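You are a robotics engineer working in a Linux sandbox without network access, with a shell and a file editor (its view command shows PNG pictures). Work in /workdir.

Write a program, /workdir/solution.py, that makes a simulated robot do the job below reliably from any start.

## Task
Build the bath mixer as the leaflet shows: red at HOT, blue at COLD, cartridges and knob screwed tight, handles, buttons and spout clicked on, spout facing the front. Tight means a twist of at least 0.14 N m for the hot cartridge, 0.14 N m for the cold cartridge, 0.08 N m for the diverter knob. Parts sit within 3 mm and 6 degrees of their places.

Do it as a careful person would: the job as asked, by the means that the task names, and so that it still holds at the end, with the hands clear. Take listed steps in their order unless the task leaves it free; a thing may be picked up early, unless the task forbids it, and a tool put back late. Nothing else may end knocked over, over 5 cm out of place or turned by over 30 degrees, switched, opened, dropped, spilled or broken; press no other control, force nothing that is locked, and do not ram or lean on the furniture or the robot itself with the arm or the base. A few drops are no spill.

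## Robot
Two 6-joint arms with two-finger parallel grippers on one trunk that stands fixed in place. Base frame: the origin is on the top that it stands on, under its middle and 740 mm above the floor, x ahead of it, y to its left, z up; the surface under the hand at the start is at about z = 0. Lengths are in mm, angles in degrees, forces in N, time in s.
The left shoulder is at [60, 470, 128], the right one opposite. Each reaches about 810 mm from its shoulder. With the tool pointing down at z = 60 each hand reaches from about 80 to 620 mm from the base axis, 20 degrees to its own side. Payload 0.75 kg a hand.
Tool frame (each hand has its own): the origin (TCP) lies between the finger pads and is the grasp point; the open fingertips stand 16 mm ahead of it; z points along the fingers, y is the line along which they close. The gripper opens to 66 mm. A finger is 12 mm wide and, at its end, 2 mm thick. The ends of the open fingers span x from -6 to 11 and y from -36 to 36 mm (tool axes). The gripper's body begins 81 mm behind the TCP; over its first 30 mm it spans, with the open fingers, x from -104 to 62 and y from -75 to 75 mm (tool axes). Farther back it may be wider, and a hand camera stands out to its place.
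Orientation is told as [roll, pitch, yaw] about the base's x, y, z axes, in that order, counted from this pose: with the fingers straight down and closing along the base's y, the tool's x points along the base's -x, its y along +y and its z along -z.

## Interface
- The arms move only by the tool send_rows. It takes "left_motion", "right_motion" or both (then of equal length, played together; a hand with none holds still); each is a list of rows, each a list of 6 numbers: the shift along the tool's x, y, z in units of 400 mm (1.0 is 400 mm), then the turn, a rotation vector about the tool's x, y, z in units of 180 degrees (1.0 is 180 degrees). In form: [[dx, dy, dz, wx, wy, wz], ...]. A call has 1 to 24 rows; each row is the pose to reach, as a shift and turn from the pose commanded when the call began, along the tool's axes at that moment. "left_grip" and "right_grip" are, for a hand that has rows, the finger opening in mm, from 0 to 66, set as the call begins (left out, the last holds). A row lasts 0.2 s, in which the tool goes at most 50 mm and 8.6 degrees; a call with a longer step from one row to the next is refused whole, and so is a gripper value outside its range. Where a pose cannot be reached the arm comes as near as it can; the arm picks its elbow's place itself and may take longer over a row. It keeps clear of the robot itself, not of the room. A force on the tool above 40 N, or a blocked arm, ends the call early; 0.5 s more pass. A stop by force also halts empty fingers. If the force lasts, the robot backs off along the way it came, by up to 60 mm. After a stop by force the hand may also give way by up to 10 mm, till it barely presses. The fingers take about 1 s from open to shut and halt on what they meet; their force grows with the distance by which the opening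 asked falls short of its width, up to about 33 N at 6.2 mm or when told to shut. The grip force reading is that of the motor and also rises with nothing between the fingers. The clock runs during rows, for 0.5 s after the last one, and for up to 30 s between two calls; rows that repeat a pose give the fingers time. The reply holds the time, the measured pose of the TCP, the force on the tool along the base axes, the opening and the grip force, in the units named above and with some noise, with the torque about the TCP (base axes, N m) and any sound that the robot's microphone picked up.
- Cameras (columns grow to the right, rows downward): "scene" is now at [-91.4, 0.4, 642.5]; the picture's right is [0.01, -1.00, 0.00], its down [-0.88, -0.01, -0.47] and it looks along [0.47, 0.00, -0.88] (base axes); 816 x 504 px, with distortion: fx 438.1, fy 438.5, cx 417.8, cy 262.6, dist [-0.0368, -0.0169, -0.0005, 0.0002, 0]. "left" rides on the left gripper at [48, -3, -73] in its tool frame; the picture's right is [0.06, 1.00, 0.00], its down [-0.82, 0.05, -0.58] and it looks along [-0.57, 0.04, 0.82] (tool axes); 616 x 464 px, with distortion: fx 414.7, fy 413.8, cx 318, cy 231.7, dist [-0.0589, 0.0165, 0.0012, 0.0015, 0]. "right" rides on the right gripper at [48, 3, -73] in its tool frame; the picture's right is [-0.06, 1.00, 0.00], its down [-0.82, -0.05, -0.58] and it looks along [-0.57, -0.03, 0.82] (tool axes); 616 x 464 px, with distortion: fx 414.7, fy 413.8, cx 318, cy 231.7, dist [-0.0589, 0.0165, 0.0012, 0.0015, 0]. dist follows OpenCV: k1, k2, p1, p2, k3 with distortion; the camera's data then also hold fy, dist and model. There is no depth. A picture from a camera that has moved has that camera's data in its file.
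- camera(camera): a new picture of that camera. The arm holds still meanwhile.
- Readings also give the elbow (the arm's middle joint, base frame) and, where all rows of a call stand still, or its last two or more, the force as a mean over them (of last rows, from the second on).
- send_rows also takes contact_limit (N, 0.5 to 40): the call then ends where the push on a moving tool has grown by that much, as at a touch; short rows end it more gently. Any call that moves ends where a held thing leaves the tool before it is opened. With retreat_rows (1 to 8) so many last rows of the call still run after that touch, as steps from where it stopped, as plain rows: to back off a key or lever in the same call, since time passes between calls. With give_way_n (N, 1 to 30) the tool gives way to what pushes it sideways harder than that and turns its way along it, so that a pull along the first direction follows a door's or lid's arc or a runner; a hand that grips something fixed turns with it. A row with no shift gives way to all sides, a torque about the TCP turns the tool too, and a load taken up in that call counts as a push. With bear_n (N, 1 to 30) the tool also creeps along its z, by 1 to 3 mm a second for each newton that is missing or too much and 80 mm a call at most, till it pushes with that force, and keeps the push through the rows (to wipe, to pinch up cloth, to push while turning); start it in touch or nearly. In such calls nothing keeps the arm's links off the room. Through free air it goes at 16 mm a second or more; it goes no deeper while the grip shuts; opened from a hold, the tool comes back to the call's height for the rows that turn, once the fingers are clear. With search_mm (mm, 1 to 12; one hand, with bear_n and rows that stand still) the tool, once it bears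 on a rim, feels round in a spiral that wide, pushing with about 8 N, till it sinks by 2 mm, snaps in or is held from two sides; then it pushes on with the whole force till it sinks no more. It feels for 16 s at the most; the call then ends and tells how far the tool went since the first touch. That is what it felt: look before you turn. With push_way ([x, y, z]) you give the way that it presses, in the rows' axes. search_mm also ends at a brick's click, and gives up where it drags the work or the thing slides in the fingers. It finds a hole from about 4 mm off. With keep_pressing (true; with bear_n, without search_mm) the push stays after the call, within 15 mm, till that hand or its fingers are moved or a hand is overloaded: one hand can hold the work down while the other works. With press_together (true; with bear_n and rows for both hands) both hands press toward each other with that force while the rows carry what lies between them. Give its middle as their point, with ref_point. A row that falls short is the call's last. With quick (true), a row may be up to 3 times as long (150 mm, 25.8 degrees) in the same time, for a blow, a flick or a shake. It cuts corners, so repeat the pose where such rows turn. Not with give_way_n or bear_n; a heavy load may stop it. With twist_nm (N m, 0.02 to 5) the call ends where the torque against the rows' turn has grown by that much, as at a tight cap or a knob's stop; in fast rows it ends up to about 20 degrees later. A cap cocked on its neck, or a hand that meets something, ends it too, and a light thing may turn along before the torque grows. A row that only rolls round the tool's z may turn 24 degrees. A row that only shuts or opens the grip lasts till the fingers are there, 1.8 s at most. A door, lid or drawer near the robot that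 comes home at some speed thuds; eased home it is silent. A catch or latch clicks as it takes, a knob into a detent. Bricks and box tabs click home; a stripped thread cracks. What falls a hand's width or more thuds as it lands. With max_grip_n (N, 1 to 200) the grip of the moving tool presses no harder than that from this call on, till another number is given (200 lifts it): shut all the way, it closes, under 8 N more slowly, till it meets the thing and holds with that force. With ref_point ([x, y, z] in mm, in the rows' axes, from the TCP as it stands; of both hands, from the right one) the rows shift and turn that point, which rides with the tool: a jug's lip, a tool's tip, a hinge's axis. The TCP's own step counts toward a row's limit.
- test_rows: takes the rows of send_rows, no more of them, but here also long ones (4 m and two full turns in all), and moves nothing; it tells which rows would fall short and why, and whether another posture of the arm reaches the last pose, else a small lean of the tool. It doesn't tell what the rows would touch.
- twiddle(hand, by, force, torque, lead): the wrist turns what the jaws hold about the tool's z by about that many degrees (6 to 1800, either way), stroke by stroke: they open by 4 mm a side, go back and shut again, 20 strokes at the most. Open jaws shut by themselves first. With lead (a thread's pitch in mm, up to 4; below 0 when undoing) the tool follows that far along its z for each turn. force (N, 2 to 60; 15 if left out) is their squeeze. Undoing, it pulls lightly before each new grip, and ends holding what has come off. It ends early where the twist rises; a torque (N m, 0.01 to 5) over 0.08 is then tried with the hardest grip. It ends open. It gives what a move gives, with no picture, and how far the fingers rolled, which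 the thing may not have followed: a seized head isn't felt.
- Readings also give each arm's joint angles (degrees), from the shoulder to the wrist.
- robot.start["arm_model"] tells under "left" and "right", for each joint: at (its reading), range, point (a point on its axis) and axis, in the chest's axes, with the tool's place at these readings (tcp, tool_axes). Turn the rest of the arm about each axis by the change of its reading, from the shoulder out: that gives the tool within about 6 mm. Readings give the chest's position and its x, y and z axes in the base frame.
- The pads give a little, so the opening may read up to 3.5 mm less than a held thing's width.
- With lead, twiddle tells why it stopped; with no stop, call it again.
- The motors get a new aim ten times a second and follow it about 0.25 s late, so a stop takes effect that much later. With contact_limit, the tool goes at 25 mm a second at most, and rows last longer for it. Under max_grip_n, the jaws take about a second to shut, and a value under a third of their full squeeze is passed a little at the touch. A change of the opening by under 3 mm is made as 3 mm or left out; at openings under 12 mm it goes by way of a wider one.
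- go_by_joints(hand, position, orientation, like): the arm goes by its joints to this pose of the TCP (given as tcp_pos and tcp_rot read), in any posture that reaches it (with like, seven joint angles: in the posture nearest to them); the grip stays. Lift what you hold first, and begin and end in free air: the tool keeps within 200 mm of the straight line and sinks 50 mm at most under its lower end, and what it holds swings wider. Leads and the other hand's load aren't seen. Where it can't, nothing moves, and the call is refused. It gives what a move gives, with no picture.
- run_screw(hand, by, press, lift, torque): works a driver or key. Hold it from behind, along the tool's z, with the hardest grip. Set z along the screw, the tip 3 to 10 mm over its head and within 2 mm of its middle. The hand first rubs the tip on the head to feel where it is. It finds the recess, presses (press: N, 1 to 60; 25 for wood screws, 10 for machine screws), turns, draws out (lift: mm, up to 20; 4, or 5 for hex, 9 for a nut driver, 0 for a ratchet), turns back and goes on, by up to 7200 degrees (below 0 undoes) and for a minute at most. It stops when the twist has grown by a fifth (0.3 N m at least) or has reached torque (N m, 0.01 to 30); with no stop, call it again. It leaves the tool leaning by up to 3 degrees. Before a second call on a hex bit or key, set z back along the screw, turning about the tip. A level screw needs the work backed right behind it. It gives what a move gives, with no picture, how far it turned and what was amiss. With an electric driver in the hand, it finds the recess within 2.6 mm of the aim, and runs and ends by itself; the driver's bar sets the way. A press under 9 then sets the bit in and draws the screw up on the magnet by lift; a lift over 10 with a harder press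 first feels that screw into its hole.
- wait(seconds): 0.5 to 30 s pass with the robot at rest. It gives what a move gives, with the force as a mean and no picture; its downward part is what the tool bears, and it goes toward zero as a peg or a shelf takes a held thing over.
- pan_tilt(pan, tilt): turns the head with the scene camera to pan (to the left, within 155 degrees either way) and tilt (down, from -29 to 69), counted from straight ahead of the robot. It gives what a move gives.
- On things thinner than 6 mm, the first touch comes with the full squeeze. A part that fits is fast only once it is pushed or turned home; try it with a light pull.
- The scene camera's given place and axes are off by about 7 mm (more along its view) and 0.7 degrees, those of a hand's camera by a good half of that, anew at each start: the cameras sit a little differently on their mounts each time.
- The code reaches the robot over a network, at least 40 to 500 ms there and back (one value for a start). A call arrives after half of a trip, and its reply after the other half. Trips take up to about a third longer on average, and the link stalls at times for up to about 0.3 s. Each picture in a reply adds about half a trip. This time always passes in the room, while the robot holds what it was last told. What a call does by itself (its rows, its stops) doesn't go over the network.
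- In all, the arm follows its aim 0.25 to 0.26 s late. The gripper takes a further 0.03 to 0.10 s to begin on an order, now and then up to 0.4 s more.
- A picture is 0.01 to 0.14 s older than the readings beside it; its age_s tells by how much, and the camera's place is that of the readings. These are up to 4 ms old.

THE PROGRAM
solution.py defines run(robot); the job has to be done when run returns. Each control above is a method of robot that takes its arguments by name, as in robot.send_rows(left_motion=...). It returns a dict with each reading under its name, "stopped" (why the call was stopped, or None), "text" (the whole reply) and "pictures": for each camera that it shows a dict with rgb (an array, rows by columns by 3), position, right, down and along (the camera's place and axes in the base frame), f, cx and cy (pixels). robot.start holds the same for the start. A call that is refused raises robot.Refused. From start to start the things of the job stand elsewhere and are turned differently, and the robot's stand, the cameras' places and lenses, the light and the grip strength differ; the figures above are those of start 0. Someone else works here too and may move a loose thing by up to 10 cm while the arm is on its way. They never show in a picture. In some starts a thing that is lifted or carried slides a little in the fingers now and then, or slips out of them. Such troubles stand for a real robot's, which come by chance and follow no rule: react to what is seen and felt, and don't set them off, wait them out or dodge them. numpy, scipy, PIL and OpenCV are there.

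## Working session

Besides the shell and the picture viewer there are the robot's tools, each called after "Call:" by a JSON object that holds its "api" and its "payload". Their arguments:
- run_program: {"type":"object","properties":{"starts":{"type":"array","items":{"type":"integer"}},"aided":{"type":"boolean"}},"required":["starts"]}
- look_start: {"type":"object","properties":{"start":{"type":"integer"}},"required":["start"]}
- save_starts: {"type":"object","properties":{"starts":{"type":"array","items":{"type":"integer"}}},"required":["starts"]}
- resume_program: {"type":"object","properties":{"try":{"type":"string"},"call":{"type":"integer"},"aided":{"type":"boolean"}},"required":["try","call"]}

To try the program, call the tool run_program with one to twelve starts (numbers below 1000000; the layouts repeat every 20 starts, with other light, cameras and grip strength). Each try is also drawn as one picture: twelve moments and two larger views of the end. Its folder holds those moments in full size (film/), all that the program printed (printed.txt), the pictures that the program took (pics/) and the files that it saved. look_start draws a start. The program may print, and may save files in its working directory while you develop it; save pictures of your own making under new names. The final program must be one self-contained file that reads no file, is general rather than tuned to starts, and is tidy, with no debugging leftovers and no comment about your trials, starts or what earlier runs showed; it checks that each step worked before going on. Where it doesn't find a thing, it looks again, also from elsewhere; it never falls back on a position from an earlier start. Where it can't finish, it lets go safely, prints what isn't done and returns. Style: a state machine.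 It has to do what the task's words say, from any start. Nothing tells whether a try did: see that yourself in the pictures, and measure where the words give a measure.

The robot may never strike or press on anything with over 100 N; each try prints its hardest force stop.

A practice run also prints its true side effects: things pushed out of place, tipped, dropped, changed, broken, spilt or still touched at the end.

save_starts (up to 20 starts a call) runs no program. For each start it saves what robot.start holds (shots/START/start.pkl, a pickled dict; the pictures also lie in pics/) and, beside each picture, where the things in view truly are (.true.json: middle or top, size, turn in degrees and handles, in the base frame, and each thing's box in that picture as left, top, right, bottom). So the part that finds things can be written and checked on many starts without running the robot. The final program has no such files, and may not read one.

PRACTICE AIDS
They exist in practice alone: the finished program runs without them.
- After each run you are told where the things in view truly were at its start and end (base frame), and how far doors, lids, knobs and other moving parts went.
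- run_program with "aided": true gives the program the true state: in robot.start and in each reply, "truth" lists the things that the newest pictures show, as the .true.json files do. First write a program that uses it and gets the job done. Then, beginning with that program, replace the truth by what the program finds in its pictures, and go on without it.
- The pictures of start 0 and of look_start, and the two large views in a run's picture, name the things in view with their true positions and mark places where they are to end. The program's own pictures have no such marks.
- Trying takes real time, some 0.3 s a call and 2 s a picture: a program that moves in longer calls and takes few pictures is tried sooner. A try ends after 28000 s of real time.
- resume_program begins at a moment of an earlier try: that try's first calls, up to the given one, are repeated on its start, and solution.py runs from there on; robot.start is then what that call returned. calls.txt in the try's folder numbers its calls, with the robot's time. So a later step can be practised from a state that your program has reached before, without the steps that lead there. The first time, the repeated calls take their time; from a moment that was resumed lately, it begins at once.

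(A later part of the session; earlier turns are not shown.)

```bash
cd /workdir/runs/003_start3; ls . pics film; cut -c1-330 printed.txt | head -90; head -c 1500 calls.txt
```

```text
.:
calls.txt
film
film.png
pics
printed.txt
solution.py

film:
00_0s.png
01_0s.png
02_6s.png
03_6s.png
04_11s.png
05_11s.png
06_17s.png
07_17s.png
08_17s.png
09_17s.png
10_18s.png
11_18s.png

pics:
000_left.json
000_left.png
000_right.json
000_right.png
000_scene.json
000_scene.png
002_right.json
002_right.png
004_right.json
004_right.png
007_right.json
007_right.png
009_right.json
009_right.png
011_right.json
011_right.png
014_right.json
014_right.png
016_right.json
016_right.png
020_scene.json
020_scene.png
['Refused', 'start']
dict_keys(['stopped', 'text', 'time_s', 'left_tcp_pos', 'left_tcp_rot', 'left_wrist_force', 'left_moment', 'left_finger_gap', 'left_gripper_force', 'left_joint angles', 'left_elbow', 'right_tcp_pos', 'right_tcp_rot', 'right_wrist_force', 'right_moment', 'right_finger_gap', 'right_gripper_force', 'right_joint angles', 'right_elbo
cmd right [330, -100, 250] [0, -35, 0] -> [329.9, -103.7, 245.1] [-1.1, -35.0, 0.9] [-3.8, -9.9, -5.1] None [] 3.2 1.49
time_s: 3.2
left_tcp_pos: [310.9, 401.0, 274.7]
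left_tcp_rot: [0.2, 0.7, 0.1]
left_wrist_force: [-0.2, -0.3, -1.3]
left_moment: [0.04, -0.3, 0.04]
left_finger_gap: 66.0
left_gripper_force: 0.0
left_joint angles: [15.4, -17.7, 0.0, 99.5, 0.0, 98.9, 15.4]
left_elbow: [27.1, 479.0, 432.2]
right_tcp_pos: [329.9, -103.7, 245.1]
right_tcp_rot: [-1.1, -35.0, 0.9]
right_wrist_force: [-3.8, -9.9, -5.1]
right_moment: [0.3, 0.01, 0.19]
right_finger_gap: 66.0
right_gripper_force: 0.1
right_joint angles: [67.1, 7.8, 0.0, 83.8, -33.1, 76.4, 71.1]
right_elbow: [98.9, -377.8, 417.1]
right joints allow a turn about the tool's z of: [100.0, -240.0]
chest position: [-0.1, 0.0, 128.1]
chest axes: [[1.0, 0.0, 0.0], [0.0, 1.0, 0.0], [0.0, 0.0, 1.0]]
head pan, tilt: [7.2, 60.5]
{'stopped': None, 'time_s': 3.2, 'left_tcp_pos': [310.9, 401.0, 274.7], 'left_tcp_rot': [0.2, 0.7, 0.1], 'left_wrist_force': [-0.2, -0.3, -1.3], 'left_moment': [0.04, -0.3, 0.04], 'left_finger_gap': 66.0, 'left_gripper_force': 0.0, 'left_joint angles': [15.4, -17.7, 0.0, 99.5, 0.0, 98.9, 15.4], 'left_elbow': [27.1, 479.0, 432.2]
0.745499849319458
taken
dict_keys(['stopped', 'text', 'taken', 'truth', 'pictures'])
cmd right [420, -200, 240] [0, -40, 0] -> [424.5, -197.6, 232.3] [-1.4, -39.6, 0.6] [7.0, 9.8, 1.7] None [] 4.9 0.85
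cmd right [400, -200, 150] [0, -40, 0] -> [402.5, -202.4, 152.4] [-0.3, -40.3, -0.1] [1.3, 1.2, 5.1] None [] 6.4 0.7
cmd right [420, -90, 240] [0, -40, 0] -> [420.8, -90.7, 236.9] [-1.2, -40.2, 0.8] [-6.3, -11.9, -4.4] None [] 8.0 0.86
cmd right [400, -90, 150] [0, -40, 0] -> [399.7, -91.0, 153.0] [-0.5, -40.3, 0.1] [0.9, 2.1, 4.1] None [] 9.5 0.69
cmd right [420, 20, 240] [0, -40, 0] -> [422.2, 22.6, 231.9] [-1.5, -40.2, 0.9] [-3.6, -9.3, -2.5] None [] 11.4 0.86
cmd right [400, 20, 150] [0, -40, 0] -> [399.7, 14.6, 127.8] [-3.5, -39.2, 2.1] [6.9, 16.6, -0.5] None [] 12.9 0.71
cmd right [330, -300, 250] [0, 0, 0] -> [334.4, -298.4, 249.7] [-0.7, -0.4, -0.2] [7.2, 5.6, 3.4] None [] 16.0 1.41
time_s: 17.3
left_tcp_pos: [310.9, 401.0, 274.7]
left_tcp_rot: [0.2, 0.7, 0.1]
left_wrist_force: [0.5, -1.1, -1.2]
left_moment: [0.04, -0.27, 0.04]
left_finger_gap: 66.0
left_gripper_force: 0.0
left_joint angles: [15.4, -17.7, 0.0, 99.5, 0.0, 98.9, 15.4]
left_elbow: [27.1, 479.0, 432.2]
right_tcp_pos: [333.7, -298.4, 249.9]
right_tcp_rot: [-0.6, -0.2, 0.0]
right_wrist_force: [7.9, 5.4, 2.5]
right_moment: [0.09, -0.33, -0.03]
right_finger_gap: 66.0
right_gripper_force: 0.1
right_joint angles: [32.5, -6.7, 0.0, 93.5, -0.6, 93.4, 32.4]
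right_elbow: [80.1, -457.1, 432.9]
chest position: [-0.1, 0.0, 128.1]
chest axes: [[1.0, 0.0, 0.0], [0.0, 1.0, 0.0], [0.0, 0.0, 1.0]]
head pan, tilt: [-5.0, 40.0]
{'stopped': None, 'text': 'right hand would fall short: row 1, 2 (row 1: the arm is stretched; short by 184.0 mm and 0.0 degrees; another posture of the arm reaches the last pose)', 'right hand would fall short': 'row 1, 2 (row 1: the arm is stretched; short by 184.0 mm and 0.0 degrees; another posture of the arm reaches the las
1 3.2 s send_rows
2 3.3 s camera
3 4.9 s send_rows
4 5.0 s camera
5 6.4 s send_rows
6 6.4 s camera
7 8.0 s send_rows
8 8.1 s camera
9 9.5 s send_rows
10 9.6 s camera
11 11.4 s send_rows
12 11.5 s camera
13 12.9 s send_rows
14 12.9 s camera
15 16.0 s send_rows
16 17.3 s pan_tilt
17 17.3 s camera
18 17.7 s test_rows
```

```bash
cd /workdir/runs/003_start3; python3 -c "
import cv2,numpy as np
ims=[cv2.imread(f'pics/{n:03d}_right.png')[::-1,::-1] for n in (4,9,14,7,11,16)]
cv2.imwrite('/workdir/pics/a.png',np.vstack([np.hstack(ims[:3]),np.hstack(ims[3:])]))
im=cv2.imread('pics/020_scene.png'); cv2.imwrite('/workdir/pics/b.png',cv2.resize(im[:330,250:650],None,fx=3,fy=3,interpolation=cv2.INTER_CUBIC))
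"
```

```text
(no output)
```

View /workdir/pics/a.png

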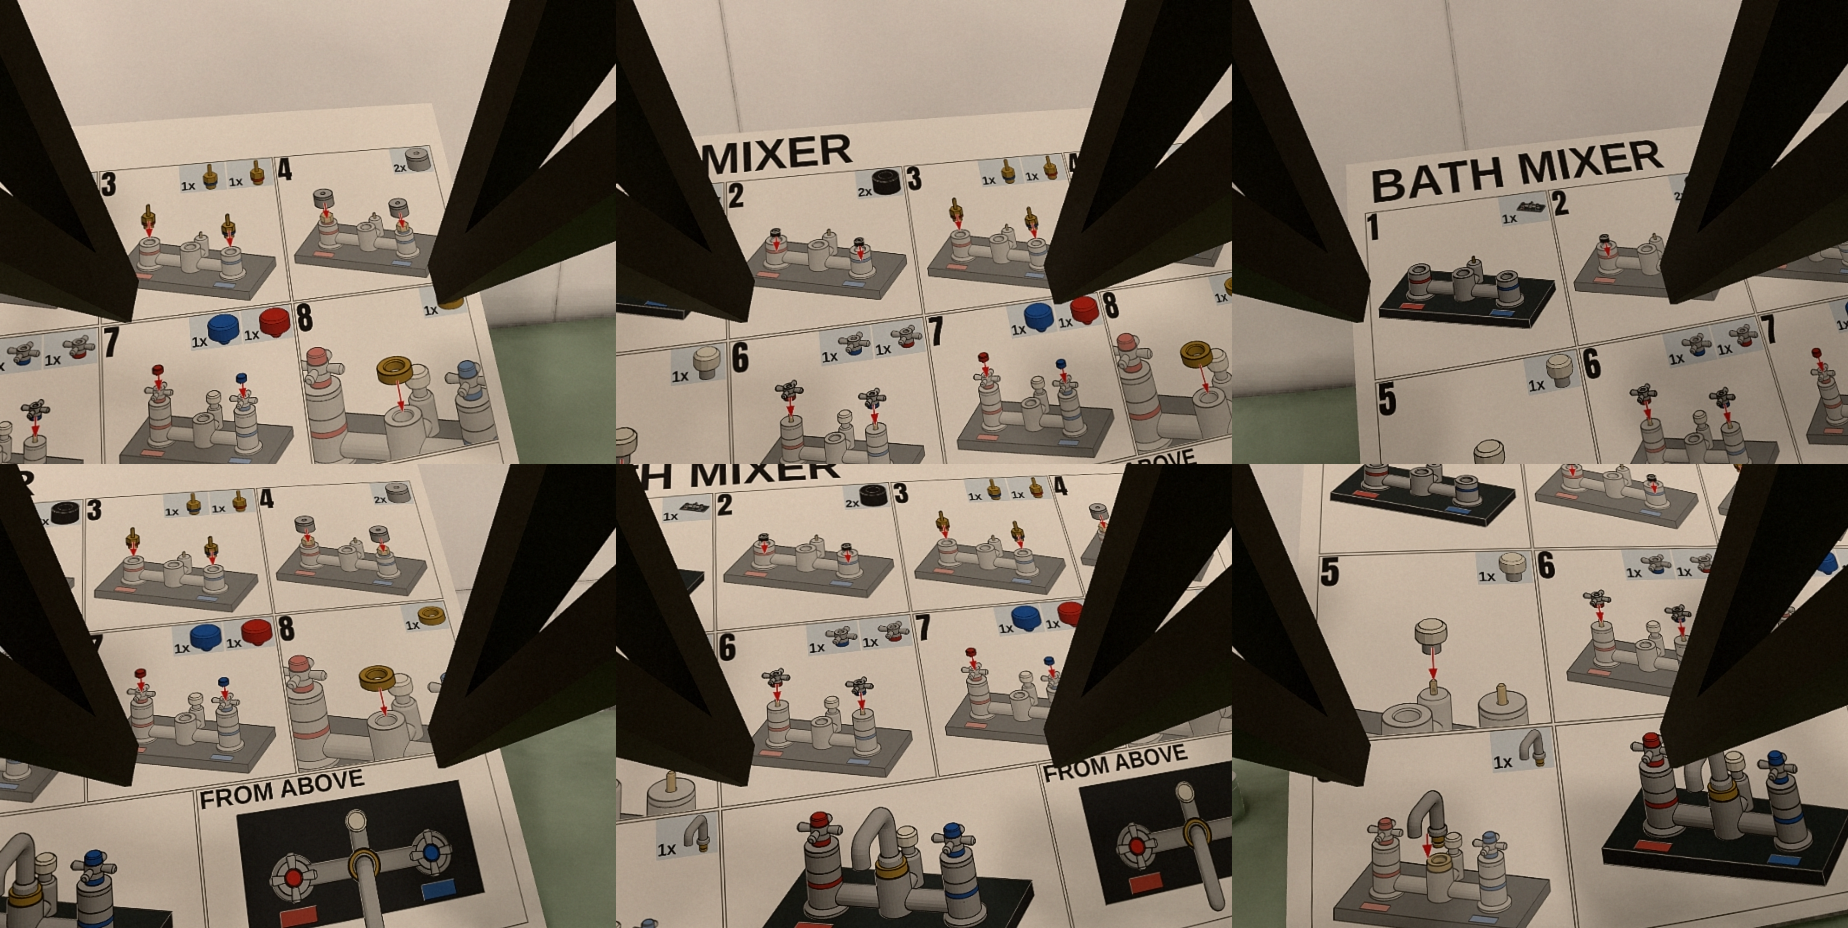

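View /workdir/runs/003_start3/film.png

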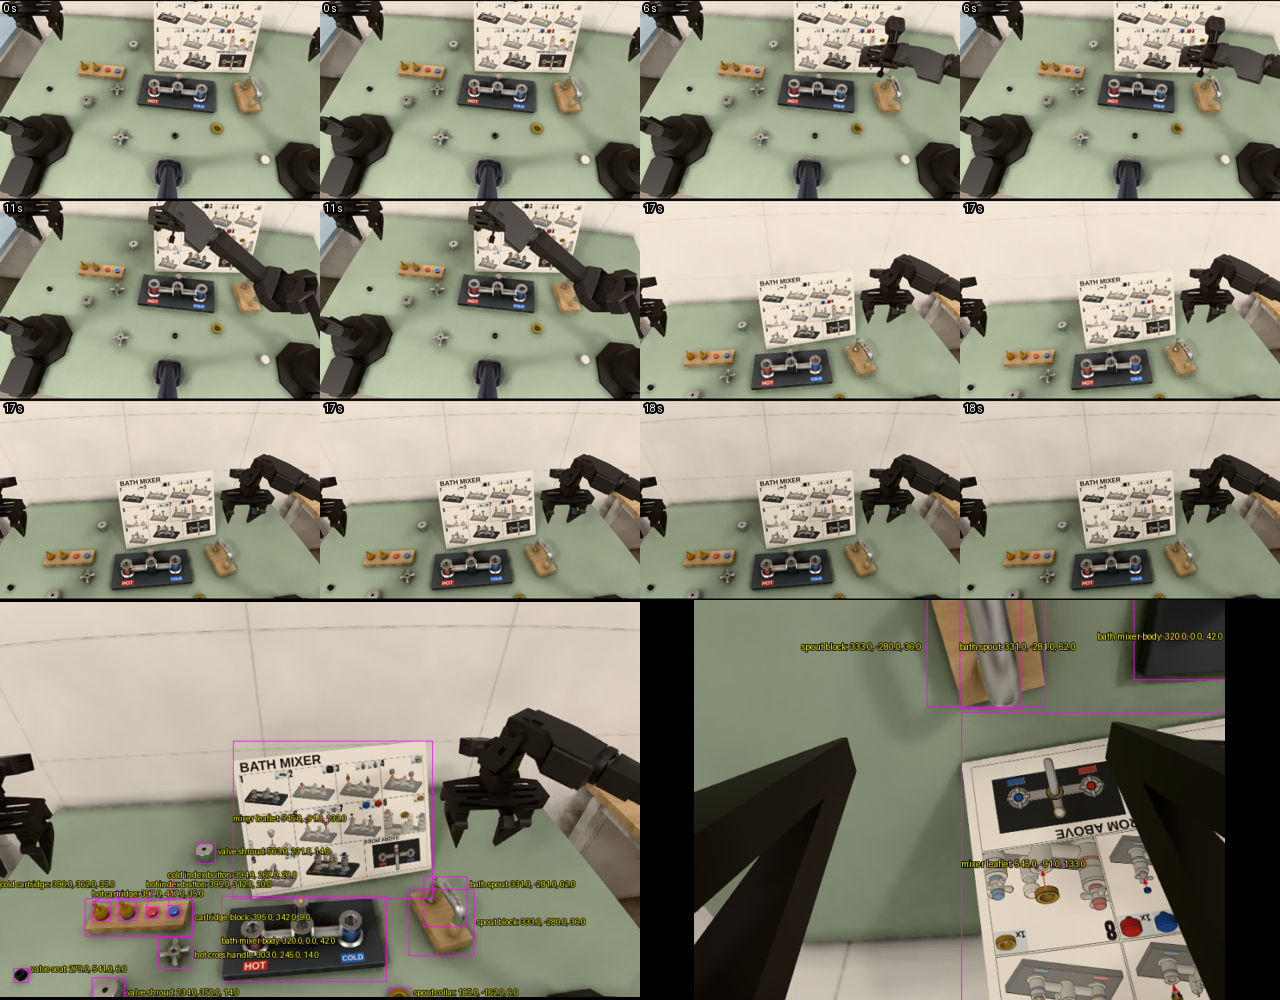

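```bash
cd /workdir/runs/003_start3; python3 -c "
import cv2,numpy as np
def L(n): return cv2.imread(f'pics/{n:03d}_right.png')[::-1,::-1]
def g(im): return np.clip((im/255.)**0.8*290,0,255).astype(np.uint8)
a=L(7)[290:464,220:520]; b=L(11)[320:464,140:440]; c=L(7)[0:150,80:380]; d=L(11)[140:300,150:450]
z=lambda im: cv2.resize(g(im),None,fx=3,fy=3,interpolation=cv2.INTER_CUBIC)
o=np.zeros((1000,1800,3),np.uint8)
for im,(y,x) in zip((a,b,c,d),((0,0),(0,900),(525,0),(500,900))):
    im=z(im); o[y:y+im.shape[0],x:x+im.shape[1]]=im
cv2.imwrite('/workdir/pics/a.png',o)
"
```

```text
(no output)
```

View /workdir/pics/a.png

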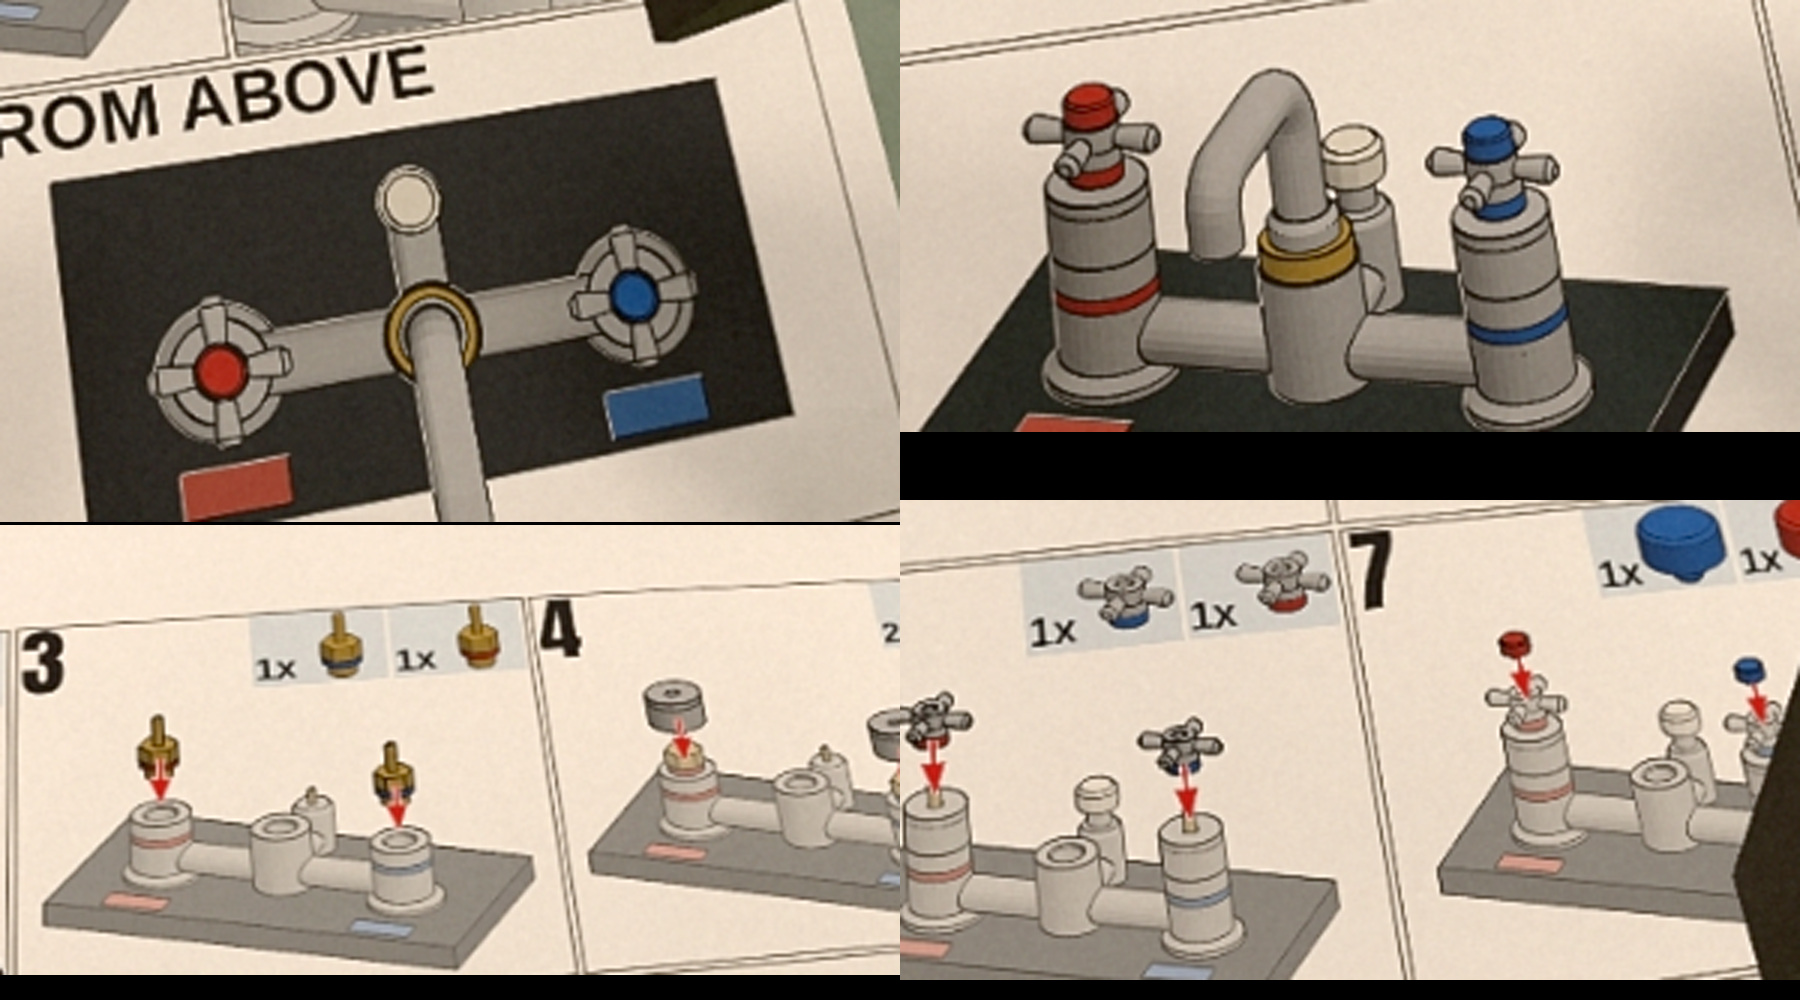

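```bash
cd /workdir; cat > dev/base.py <<'E'
import numpy as np, pickle, time, cv2
from scipy.spatial.transform import Rotation as Rot
R0=np.diag([-1.,1,-1])
def rot(rpy): return Rot.from_euler('xyz',rpy,degrees=True).as_matrix()@R0
def rpy_of(R): return Rot.from_matrix(R@R0).as_euler('xyz',degrees=True)
def rv(w): return Rot.from_rotvec(np.asarray(w,float),degrees=True).as_matrix()
def rvec(R): return Rot.from_matrix(R).as_rotvec(degrees=True)
class Log:
    """robot proxy that logs every call"""
    def __init__(s,robot):
        s.r=robot; s.start=robot.start; s.Refused=robot.Refused; s.f=open('log.pkl','wb'); s.tag=None
        s.put('start',{},robot.start)
    def put(s,name,kw,r):
        r=dict(r)
        if r.get('pictures'):
            r['pictures']={c:{**p,'rgb':cv2.imencode('.png',p['rgb'])[1].tobytes()} for c,p in r['pictures'].items()}
        pickle.dump((name,kw,r,s.tag),s.f); s.f.flush()
    def __getattr__(s,name):
        def f(**kw):
            r=getattr(s.r,name)(**kw); s.put(name,kw,r); return r
        return f
def load(run,pics=True):
    out=[]
    with open(run+'/log.pkl','rb') as f:
        while True:
            try: e=pickle.load(f)
            except EOFError: break
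            if pics:
                for p in (e[2].get('pictures') or {}).values(): p['rgb']=cv2.imdecode(np.frombuffer(p['rgb'],np.uint8),1)
            out.append(e)
    return out
class Simple:
    def __init__(s,robot):
        s.r=Log(robot); st=s.last=robot.start
        s.cmd={h:(np.array(st[h+'_tcp_pos']),R0.copy()) for h in('left','right')}
    def move(s,h,p,R,grip=None,step=30,hold=0,say=True,**extra):
        p0,Ra=s.cmd[h]; Rb=rot(R) if np.ndim(R)==1 else R
        d=Ra.T@(np.array(p)-p0); w=rvec(Ra.T@Rb)
        n=int(max(1,np.linalg.norm(d)/step+1,np.linalg.norm(w)/8+1))
        if n+hold>24:
            s.move(h,(p0+np.array(p))/2,Ra@rv(w/2),grip,step,0,False); return s.move(h,p,Rb,grip,step,hold,say,**extra)
        rows=[[float(v) for v in np.r_[d*(i+1)/n/400,w*(i+1)/n/180]] for i in range(n)]
        rows+=[rows[-1]]*hold
        kw={h+'_motion':rows,**extra}
        if grip is not None: kw[h+'_grip']=grip
        s.r.tag=dict(h=h,p=np.array(p,float),R=Rb)
        r=s.last=s.r.send_rows(**kw)
        s.cmd[h]=(np.array(p,float),Rb)
        if say: print(h[0],np.round(p,1),'err',np.round(np.array(r[h+'_tcp_pos'])-p,1),np.round(rvec(rot(r[h+'_tcp_rot'])@Rb.T),1),'F',r[h+'_wrist_force'],r[h+'_moment'],r['stopped'] or '',r['time_s'])
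        return r
E
cat > solution.py <<'E'
import sys; sys.path.insert(0,'/workdir/dev')
from base import *
def run(robot):
    s=Simple(robot)
    h='right'
    s.move('left',[250,400,250],[0,0,0])
    for P in ([300,-250,200],[330,-10,200]):
        P=np.array(P,float)
        s.move(h,P,[0,0,0])
        for t in (0.5,1,3):
            r=s.r.wait(seconds=t); print(' wait',np.round(np.array(r[h+'_tcp_pos'])-P,1),r[h+'_wrist_force'],r[h+'_moment'])
        u=P-[60,-470,P[2]]; u/=np.linalg.norm(u); t=np.cross([0,0,1],u)
        for ax in (u,t,np.array([0,0,1.])):
            print('axis',ax.round(2))
            for d in (2,4,6,8,10,14,12,10,8,6,4,2,0,-2,-4,-8,0):
                s.move(h,P+ax*d,[0,0,0],hold=2)
    print('x\n'*400)
E
```

```text
(no output)
```

Call:
{"api": "run_program", "payload": {"starts": [3]}}

```text
start 3: the program ran to its end; ended at 137 s after 111 calls; force stops 0; side effects: none; picture: runs/004_start3/film.png
truly, at the start (base frame, mm): valve seat middle [279.0, 541.0, 6.0], turned -140.0 degrees; valve shroud middle [563.0, 231.0, 14.0], turned -9.0 degrees; valve seat middle [139.0, -9.0, 6.0], turned 147.0 degrees; valve shroud middle [234.0, 350.0, 14.0], turned 127.0 degrees; spout collar middle [185.0, -162.0, 6.0], turned 178.0 degrees; hot cartridge middle [397.0, 417.0, 35.0], turned -91.0 degrees; hot cross handle middle [303.0, 245.0, 14.0], turned -79.0 degrees; hot index button middle [395.0, 312.0, 20.0], turned -91.0 degrees; cold cartridge middle [396.0, 362.0, 35.0], turned -91.0 degrees; cold cross handle middle [104.0, 180.0, 14.0], turned -84.0 degrees; cold index button middle [394.0, 267.0, 20.0], turned -91.0 degrees; bath spout middle [331.0, -281.0, 62.0], turned -79.0 degrees; diverter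 knob middle [85.0, -318.0, 15.0], turned 81.0 degrees; spout block middle [333.0, -280.0, 36.0], turned -79.0 degrees; cartridge block middle [395.0, 342.0, 9.0], turned -91.0 degrees; mixer leaflet middle [545.0, -91.0, 133.0], turned -84.0 degrees
truly, at the end (base frame, mm): valve seat middle [279.0, 541.0, 6.0], turned -140.0 degrees; valve shroud middle [563.0, 231.0, 14.0], turned -9.0 degrees; valve seat middle [139.0, -9.0, 6.0], turned 147.0 degrees; valve shroud middle [234.0, 350.0, 14.0], turned 127.0 degrees; spout collar middle [185.0, -162.0, 6.0], turned 178.0 degrees; hot cartridge middle [397.0, 417.0, 35.0], turned -91.0 degrees; hot cross handle middle [303.0, 245.0, 14.0], turned -79.0 degrees; hot index button middle [395.0, 312.0, 20.0], turned -91.0 degrees; cold cartridge middle [396.0, 362.0, 35.0], turned -91.0 degrees; cold cross handle middle [104.0, 180.0, 14.0], turned -84.0 degrees; cold index button middle [394.0, 267.0, 20.0], turned -91.0 degrees; bath spout middle [331.0, -281.0, 62.0], turned -79.0 degrees; diverter knob middle [85.0, -318.0, 15.0], turned 81.0 degrees; bath mixer body middle [320.0, 0.0, 42.0], turned -90.0 degrees; mixer leaflet middle [545.0, -91.0, 133.0], turned -84.0 degrees; cartridge block middle [395.0, 342.0, 9.0], turned -91.0 degrees
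. 204.] err [-4.4 -6.5 -8.2] [-1.2  0.5  0.4] F [-8.8, -15.5, -7.7] [0.24, -0.24, -0.02]  119.7
r [330. -10. 206.] err [-4.5 -6.7 -5.4] [-1.   0.4  0.4] F [-10.2, -19.1, -8.7] [0.26, -0.22, 0.0]  120.8
r [330. -10. 208.] err [-4.6 -6.9 -5.3] [-1.   0.4  0.4] F [-12.3, -19.3, -9.1] [0.27, -0.21, -0.01]  122.0
r [330. -10. 210.] err [-4.5 -6.8 -5.3] [-1.   0.3  0.4] F [-11.0, -18.4, -8.4] [0.23, -0.2, -0.03]  123.2
r [330. -10. 214.] err [-4.8 -7.1 -5. ] [-1.   0.4  0.4] F [-11.3, -19.0, -9.4] [0.25, -0.24, -0.02]  124.4
r [330. -10. 212.] err [-4.5 -6.9 -3.9] [-1.   0.4  0.4] F [-6.6, -10.2, -3.2] [-0.12, 0.01, -0.01]  125.5
r [330. -10. 210.] err [-4.3 -6.4 -6. ] [-1.1  0.4  0.4] F [3.4, 5.7, 3.7] [-0.25, 0.06, -0.02]  126.7
r [330. -10. 208.] err [-4.  -5.7 -7.5] [-1.2  0.5  0.4] F [6.4, 10.8, 5.7] [-0.32, 0.1, -0.02]  127.9
r [330. -10. 206.] err [ -4.1  -6.1 -10.9] [-1.5  0.7  0.4] F [8.8, 16.7, 7.2] [-0.32, 0.12, -0.04]  129.0
r [330. -10. 204.] err [ -3.9  -5.7 -12.4] [-1.7  0.8  0.4] F [11.1, 18.5, 7.3] [-0.33, 0.11, -0.03]  130.2
r [330. -10. 202.] err [ -3.7  -5.1 -12.2] [-1.6  0.7  0.4] F [10.9, 17.7, 6.9] [-0.28, 0.12, 0.01]  131.4
r [330. -10. 200.] err [ -3.9  -5.8 -15.8] [-2.   1.   0.4] F [13.6, 23.0, 7.3] [-0.35, 0.11, 0.0]  132.5
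r [330. -10. 198.] err [ -3.5  -5.1 -15.8] [-2.   0.9  0.4] F [12.2, 22.1, 7.1] [-0.31, 0.11, -0.01]  133.7
r [330. -10. 196.] err [ -3.5  -5.  -17.5] [-2.1  1.   0.3] F [14.1, 23.6, 7.4] [-0.34, 0.14, -0.03]  134.9
r [330. -10. 192.] err [ -3.7  -5.2 -16.5] [-2.1  1.   0.3] F [13.4, 23.0, 6.6] [-0.27, 0.12, -0.06]  136.1
r [330. -10. 200.] err [ -3.9  -5.6 -12.5] [-1.7  0.8  0.4] F [-5.5, -9.1, -7.0] [0.23, -0.22, -0.01]  137.2
x
x
x
x
x
x
x
x
x
x
x
x
x
x
x
x
x
x
x
x
x
x
x
x
x
x
x
x
x
x
x
x
x
x
x
x
x
x
x
x
x
x
x
x
x
x
x
x
x
x
x
x
x
x
x
x
x
x
x
x
x
x
x
x
x
x
x
x
x
x
x
x
x
x
x
x
x
x
x
x
x
x
x
x
x
x
x
x
x
x
x
x
x
x
x
x
x
x
x
x
x
x
x
x
x
x
x
x
x
x
x
x
x
x
x
x
x
x
x
x
x
x
x
x
x
x
x
x
x
x
x
x
x
x
x
x
x
x
x
x
x
x
x
x
x
x
x
x
x
x
x
x
x
x
x
x
x
x
x
x
x
x
x
x
x
x
x
x
x
x
x
x
x
x
x
x
x
x
x
x
x
x
x
x
x
x
x
x
x
x
x
x
x
x
x
x
x
x
x
x
x
x
x
x
x
x
x
x
x
x
x
x
x
x
x
x
x
x
x
x
x
x
x
x
x
x
x
x
x
x
x
x
x
x
x
x
x
x
x
x
x
x
x
x
x
x
x
x
x
x
x
x
x
x
x
x
x
x
x
x
x
x
x
x
x
x
x
x
x
x
x
x
x
x
x
x
x
x
x
x
x
x
x
x
x
x
x
x
x
x
x
x
x
x
x
x
x
x
x
x
x
x
x
x
x
x
x
x
x
x
x
x
x
x
x
x
x
x
x
x
x
x
x
x
x
x
x
x
x
x
x
x
x
x
x
x
x
x
x
x
x
x
x
x
x
x
x
x
x
x
x
x
x
x
x
x
x
x
x
x
x
x
x
x
x
x
x
x
x
x
x
x
x
x
x
x
x
x
x
x
x
x
x
x
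x
x
x
x
x
x
x
x
x
x
x
x
x
x
x
x
```

```bash
cd /workdir/runs/004_start3; grep -v '^x$' printed.txt | head -100 | cut -c1-130
```

```text
l [250 400 250] err [-1.1  0.   2.2] [0.3 0.8 0.1] F [5.2, -0.2, 5.8] [0.2, 0.22, -0.02]  1.2
r [ 300. -250.  200.] err [ 3.3 -1.  -0.1] [-0.7  0.5  0.4] F [-5.8, -6.1, -4.9] [0.1, -0.3, -0.01]  3.4
 wait [ 3.4 -0.9 -0.1] [-6.2, -6.2, -5.3] [0.16, -0.24, 0.05]
 wait [ 3.4 -0.9 -0.1] [-6.8, -6.4, -4.8] [0.13, -0.23, 0.07]
 wait [ 3.4 -0.9 -0.1] [-5.7, -5.8, -3.8] [0.15, -0.25, 0.01]
axis [0.74 0.68 0.  ]
r [ 301.5 -248.6  200. ] err [ 2.2 -1.2  0.1] [-0.7  0.5  0.3] F [-6.4, -6.7, -5.6] [0.2, -0.3, 0.03]  10.9
r [ 302.9 -247.3  200. ] err [ 1.5 -1.6  0.7] [-0.7  0.5  0.3] F [-7.0, -6.0, -6.1] [0.18, -0.3, 0.04]  12.0
r [ 304.4 -245.9  200. ] err [ 0.1 -2.1  0. ] [-0.7  0.5  0.3] F [-5.4, -5.1, -4.4] [0.14, -0.25, -0.01]  13.2
r [ 305.9 -244.6  200. ] err [ 0. -2.  0.] [-0.7  0.5  0.3] F [-6.0, -6.5, -4.3] [0.15, -0.28, 0.05]  14.4
r [ 307.4 -243.2  200. ] err [-1.5 -3.4  0. ] [-0.7  0.5  0.3] F [-5.9, -6.9, -4.8] [0.16, -0.24, 0.03]  15.6
r [ 310.3 -240.5  200. ] err [-1.4 -3.   0.5] [-0.7  0.5  0.3] F [-7.1, -5.9, -5.7] [0.23, -0.26, 0.01]  16.7
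r [ 308.8 -241.9  200. ] err [-0.  -1.6  0.5] [-0.7  0.5  0.3] F [-0.7, -0.8, 0.0] [0.0, -0.09, 0.08]  17.9
r [ 307.4 -243.2  200. ] err [ 0.7 -1.2 -1. ] [-0.9  0.7  0.3] F [7.4, 6.1, 3.0] [-0.13, 0.1, 0.02]  19.1
r [ 305.9 -244.6  200. ] err [ 0.8 -1.1 -1.9] [-1.   0.8  0.3] F [8.0, 7.0, 2.7] [-0.18, 0.08, 0.05]  20.2
r [ 304.4 -245.9  200. ] err [ 0.7 -0.6 -2.1] [-1.   0.9  0.3] F [8.9, 6.6, 3.6] [-0.18, 0.15, 0.04]  21.4
r [ 302.9 -247.3  200. ] err [ 0.7 -0.5 -2.3] [-1.1  0.9  0.3] F [8.4, 6.1, 4.0] [-0.3, 0.22, 0.03]  22.6
r [ 301.5 -248.6  200. ] err [ 0.4 -0.3 -2.1] [-1.   0.9  0.3] F [8.2, 7.7, 3.9] [-0.25, 0.2, -0.03]  23.8
r [ 300. -250.  200.] err [ 1.1  0.1 -1.7] [-1.   0.8  0.3] F [7.7, 7.7, 3.0] [-0.23, 0.19, 0.04]  24.9
r [ 298.5 -251.4  200. ] err [ 0.5 -0.3 -1.2] [-1.   0.8  0.3] F [8.1, 7.1, 3.8] [-0.24, 0.16, 0.03]  26.1
r [ 297.1 -252.7  200. ] err [ 0.7 -0.2 -1.8] [-1.   0.9  0.3] F [8.3, 7.3, 3.6] [-0.28, 0.22, 0.02]  27.3
r [ 294.1 -255.4  200. ] err [ 0.8 -0.2 -1.1] [-1.   0.8  0.3] F [7.0, 7.3, 4.1] [-0.21, 0.15, -0.02]  28.4
r [ 300. -250.  200.] err [-2.  -2.9 -0.7] [-0.9  0.7  0.3] F [-6.3, -5.3, -3.2] [-0.17, 0.08, -0.02]  29.6
axis [-0.68  0.74  0.  ]
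r [ 298.6 -248.5  200. ] err [-1.1 -3.8 -0.7] [-0.9  0.7  0.3] F [-3.4, -4.6, -1.0] [-0.28, 0.19, 0.04]  30.8
r [ 297.3 -247.1  200. ] err [-1.2 -3.7 -0.6] [-0.9  0.7  0.3] F [-2.4, -2.6, -1.2] [-0.29, 0.21, 0.01]  32.0
r [ 295.9 -245.6  200. ] err [-1.6 -3.2 -0.6] [-0.9  0.7  0.3] F [-1.4, -1.6, -0.6] [-0.27, 0.19, 0.03]  33.1
r [ 294.6 -244.1  200. ] err [-1.  -4.  -0.9] [-0.9  0.7  0.3] F [-2.3, -1.8, -3.5] [-0.09, 0.04, 0.05]  34.3
r [ 293.2 -242.6  200. ] err [-1.4 -3.4 -0.9] [-0.9  0.7  0.3] F [-3.4, -3.8, -2.4] [-0.12, 0.0, 0.07]  35.5
r [ 290.5 -239.7  200. ] err [-1.7 -3.8 -1. ] [-0.9  0.6  0.4] F [-2.2, -2.9, -2.8] [-0.08, -0.02, 0.04]  36.6
r [ 291.9 -241.2  200. ] err [-2.9 -2.5 -1. ] [-0.9  0.6  0.4] F [-3.5, -2.1, -3.0] [-0.1, 0.0, -0.03]  37.8
r [ 293.2 -242.6  200. ] err [-2.5 -2.4 -0.8] [-0.9  0.6  0.4] F [-5.2, -4.4, -1.0] [-0.29, 0.19, 0.02]  39.0
r [ 294.6 -244.1  200. ] err [-3.2 -1.8 -0.8] [-0.9  0.7  0.4] F [-5.3, -3.8, -1.2] [-0.25, 0.14, -0.02]  40.2
r [ 295.9 -245.6  200. ] err [-2.7 -2.  -0.7] [-0.9  0.7  0.3] F [-3.0, -2.5, -1.0] [-0.3, 0.21, 0.02]  41.3
r [ 297.3 -247.1  200. ] err [-3.6 -0.9 -0.8] [-0.9  0.7  0.3] F [-4.7, -4.2, -1.7] [-0.26, 0.17, -0.02]  42.5
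r [ 298.6 -248.5  200. ] err [-2.6 -2.2 -0.7] [-0.9  0.7  0.4] F [-4.5, -4.2, -1.0] [-0.28, 0.19, 0.01]  43.7
r [ 300. -250.  200.] err [-3.  -1.7 -0.7] [-0.9  0.7  0.4] F [-4.7, -3.9, -3.2] [-0.06, 0.01, 0.01]  44.9
r [ 301.4 -251.5  200. ] err [-2.4 -2.3 -0.6] [-0.9  0.7  0.3] F [-1.6, -1.9, -1.6] [-0.08, 0.01, 0.01]  46.0
r [ 302.7 -252.9  200. ] err [-2.1 -2.5 -0.7] [-0.8  0.7  0.3] F [-2.9, -2.7, -1.9] [-0.05, 0.02, -0.05]  47.2
r [ 305.4 -255.9  200. ] err [-2.7 -1.7 -0.7] [-0.8  0.7  0.3] F [-0.2, -0.3, -2.9] [-0.08, 0.01, 0.0]  48.4
r [ 300. -250.  200.] err [-1.7 -3.1 -0.7] [-0.9  0.7  0.4] F [-4.0, -4.3, -3.3] [-0.06, -0.02, 0.04]  49.5
axis [0. 0. 1.]
r [ 300. -250.  202.] err [-1.2 -2.4 -1.1] [-0.8  0.6  0.3] F [-4.6, -5.9, -5.6] [0.2, -0.3, 0.02]  50.7
r [ 300. -250.  204.] err [-1.6 -3.1 -2.6] [-0.9  0.7  0.3] F [-4.0, -4.3, -5.7] [0.18, -0.27, 0.04]  51.9
r [ 300. -250.  206.] err [-1.7 -3.2 -2.9] [-1.   0.8  0.3] F [-3.0, -2.5, -5.4] [0.23, -0.27, 0.03]  53.0
r [ 300. -250.  208.] err [-1.9 -2.9 -2.9] [-1.   0.8  0.3] F [-2.6, -2.8, -6.4] [0.18, -0.27, 0.0]  54.2
r [ 300. -250.  210.] err [-1.8 -3.1 -3.6] [-1.   0.8  0.3] F [-2.9, -4.1, -5.8] [0.16, -0.28, 0.04]  55.4
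r [ 300. -250.  214.] err [-1.1 -2.6 -3.5] [-1.   0.8  0.3] F [-3.3, -3.2, -5.1] [0.15, -0.28, 0.03]  56.5
r [ 300. -250.  212.] err [-1.1 -2.6 -1.5] [-1.   0.8  0.3] F [0.9, -0.5, -0.7] [-0.18, 0.09, 0.03]  57.7
r [ 300. -250.  210.] err [-0.2 -1.7  0.4] [-0.7  0.5  0.3] F [3.4, 2.5, 3.3] [-0.22, 0.2, -0.02]  58.9
r [ 300. -250.  208.] err [-0.2 -1.6  1.2] [-0.6  0.4  0.3] F [4.4, 2.9, 4.6] [-0.22, 0.22, 0.03]  60.0
r [ 300. -250.  206.] err [ 0.  -1.4  1.4] [-0.6  0.4  0.3] F [3.0, 3.3, 5.1] [-0.29, 0.2, -0.04]  61.2
r [ 300. -250.  204.] err [-0.4 -1.7  1.2] [-0.6  0.4  0.3] F [4.2, 2.8, 4.9] [-0.27, 0.18, -0.01]  62.4
r [ 300. -250.  202.] err [ 0.1 -1.3  2. ] [-0.5  0.3  0.3] F [1.0, 1.4, 5.7] [-0.27, 0.21, 0.01]  63.5
r [ 300. -250.  200.] err [ 0.  -1.4  1.8] [-0.5  0.3  0.3] F [2.1, 2.3, 5.0] [-0.28, 0.22, 0.01]  64.7
r [ 300. -250.  198.] err [-0.4 -1.8  2. ] [-0.6  0.4  0.3] F [2.7, 2.4, 5.3] [-0.3, 0.18, 0.04]  65.9
r [ 300. -250.  196.] err [-0.4 -1.9  2.6] [-0.5  0.3  0.3] F [2.2, 0.9, 4.9] [-0.28, 0.22, 0.0]  67.1
r [ 300. -250.  192.] err [-0.3 -1.6  2.9] [-0.4  0.2  0.3] F [1.3, 0.9, 4.9] [-0.25, 0.2, 0.0]  68.2
r [ 300. -250.  200.] err [-1.8 -2.8 -2.3] [-0.8  0.6  0.3] F [-5.1, -4.9, -5.4] [0.16, -0.3, 0.0]  69.4
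r [330. -10. 200.] err [-0.7 -0.3 -2.5] [-0.8  0.2  0.4] F [-10.7, -17.0, -6.8] [0.19, -0.21, 0.0]  71.8
 wait [-0.4  0.2 -2.3] [-7.8, -14.1, -6.0] [0.27, -0.24, 0.02]
 wait [-0.4  0.2 -2.3] [-8.8, -14.1, -6.4] [0.27, -0.23, -0.01]
 wait [-0.4  0.2 -2.3] [-8.4, -14.7, -6.2] [0.24, -0.24, 0.0]
axis [0.51 0.86 0.  ]
r [331.   -8.3 200. ] err [-0.5 -0.2 -3.5] [-1.   0.4  0.4] F [-10.5, -16.6, -6.9] [0.23, -0.18, 0.0]  79.1
r [332.   -6.6 200. ] err [-0.7 -0.3 -3.5] [-1.   0.4  0.4] F [-8.5, -15.6, -5.9] [0.27, -0.25, 0.0]  80.3
r [333.   -4.8 200. ] err [-0.9 -1.  -3.9] [-1.   0.4  0.3] F [-7.2, -13.4, -5.2] [0.3, -0.16, -0.01]  81.5
r [334.   -3.1 200. ] err [-1.5 -1.6 -3.8] [-0.9  0.4  0.3] F [-3.5, -7.5, -1.5] [0.26, -0.14, 0.0]  82.6
r [335.1  -1.4 200. ] err [-2.3 -3.  -5.6] [-1.1  0.5  0.2] F [2.2, 3.6, 2.6] [-0.32, 0.17, 0.0]  83.8
r [337.1   2.1 200. ] err [-4.3 -6.5 -5.6] [-1.1  0.5  0.2] F [2.5, 4.2, 3.3] [-0.28, 0.14, 0.01]  84.6
r [3.361e+02 3.000e-01 2.000e+02] err [ -3.5  -5.4 -17.2] [-2.1  1.   0.4] F [11.5, 18.8, 4.1] [-0.31, 0.14, 0.0]  85.7
r [335.1  -1.4 200. ] err [ -3.9  -6.1 -17.9] [-2.2  1.1  0.4] F [13.1, 22.1, 6.6] [-0.3, 0.12, -0.03]  86.9
r [334.   -3.1 200. ] err [ -4.   -6.  -16.9] [-2.1  1.   0.4] F [13.2, 24.3, 6.7] [-0.35, 0.11, -0.02]  88.1
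r [333.   -4.8 200. ] err [ -3.3  -5.  -17.1] [-2.1  1.   0.4] F [13.3, 23.6, 7.2] [-0.33, 0.08, -0.01]  89.2
r [332.   -6.6 200. ] err [ -3.1  -4.8 -17.7] [-2.2  1.1  0.3] F [13.8, 24.6, 7.2] [-0.33, 0.12, -0.03]  90.4
r [331.   -8.3 200. ] err [ -3.6  -5.4 -17.4] [-2.1  1.   0.3] F [13.6, 24.5, 7.5] [-0.32, 0.11, -0.03]  91.6
r [330. -10. 200.] err [ -3.   -4.3 -16.8] [-2.1  1.   0.3] F [13.4, 23.8, 7.9] [-0.33, 0.12, 0.0]  92.8
r [329.  -11.7 200. ] err [ -3.   -5.  -17.3] [-2.1  1.   0.3] F [13.8, 24.5, 7.4] [-0.31, 0.1, -0.03]  93.9
r [328.  -13.4 200. ] err [ -3.   -4.9 -16.6] [-2.1  1.   0.3] F [13.7, 24.0, 6.4] [-0.37, 0.08, -0.04]  95.1
r [326.  -16.9 200. ] err [ -3.4  -5.2 -16.8] [-2.1  1.   0.3] F [13.8, 22.3, 7.0] [-0.35, 0.07, 0.02]  96.3
r [330. -10. 200.] err [-4.6 -7.3 -4.9] [-1.   0.4  0.4] F [-11.1, -20.1, -8.2] [0.27, -0.22, 0.0]  97.4
axis [-0.86  0.51  0.  ]
r [328.3  -9.  200. ] err [-2.7 -7.4 -4.8] [-1.   0.4  0.3] F [-10.3, -19.1, -8.9] [0.25, -0.18, 0.01]  98.6
r [326.6  -8.  200. ] err [-3.1 -7.4 -4.9] [-1.   0.4  0.2] F [-3.0, -5.4, -1.8] [-0.07, -0.04, 0.02]  99.8
r [324.8  -7.  200. ] err [-2.8 -7.3 -5. ] [-1.1  0.4  0.2] F [-10.2, -19.3, -7.5] [0.21, -0.21, 0.02]  101.0
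r [323.1  -6.  200. ] err [-3.1 -7.4 -5.3] [-1.1  0.4  0.3] F [-2.1, -5.7, -1.2] [-0.09, -0.06, -0.01]  102.1
r [321.4  -4.9 200. ] err [-2.5 -7.9 -5.1] [-1.1  0.4  0.3] F [-8.4, -15.8, -6.4] [0.09, -0.14, -0.01]  103.3
r [317.9  -2.9 200. ] err [-3.1 -6.8 -5.4] [-1.   0.3  0.4] F [-9.6, -19.4, -7.8] [0.22, -0.21, 0.0]  104.5
r [319.7  -3.9 200. ] err [-5.1 -6.  -5.2] [-1.1  0.4  0.4] F [-10.3, -17.7, -9.0] [0.22, -0.24, -0.05]  105.6
r [321.4  -4.9 200. ] err [-6.  -5.4 -5.1] [-1.1  0.4  0.3] F [0.8, 1.5, 2.8] [-0.25, 0.08, -0.05]  106.8
r [323.1  -6.  200. ] err [-5.8 -5.2 -5.2] [-1.   0.4  0.3] F [1.0, 2.1, 3.0] [-0.23, 0.04, -0.01]  108.0
r [324.8  -7.  200. ] err [-5.4 -5.7 -5.7] [-1.1  0.4  0.3] F [4.8, 10.5, 6.4] [-0.28, 0.05, -0.07]  109.1
r [326.6  -8.  200. ] err [-5.5 -5.9 -6.9] [-1.2  0.5  0.3] F [-0.3, -0.1, 0.0] [-0.14, -0.01, -0.03]  110.3
r [328.3  -9.  200. ] err [-5.8 -5.5 -7.6] [-1.3  0.5  0.3] F [-4.4, -5.7, -2.7] [0.1, -0.14, -0.04]  111.5
r [330. -10. 200.] err [-5.8 -5.4 -7.6] [-1.3  0.5  0.2] F [-9.4, -15.4, -7.4] [0.21, -0.24, -0.04]  112.7
r [331.7 -11.  200. ] err [-5.2 -5.9 -7.3] [-1.3  0.5  0.2] F [-3.4, -4.5, -1.9] [0.09, -0.09, -0.02]  113.8
r [333.4 -12.  200. ] err [-6.3 -5.  -7.5] [-1.3  0.5  0.3] F [1.1, 2.7, 2.5] [-0.25, 0.06, -0.06]  115.0
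r [336.9 -14.  200. ] err [-6.  -5.3 -8.1] [-1.3  0.6  0.3] F [6.8, 11.8, 6.5] [-0.3, 0.1, -0.03]  116.2
r [330. -10. 200.] err [ -4.4  -6.7 -10.7] [-1.5  0.6  0.4] F [7.7, 12.3, 5.3] [-0.22, 0.07, 0.02]  117.3
axis [0. 0. 1.]
```

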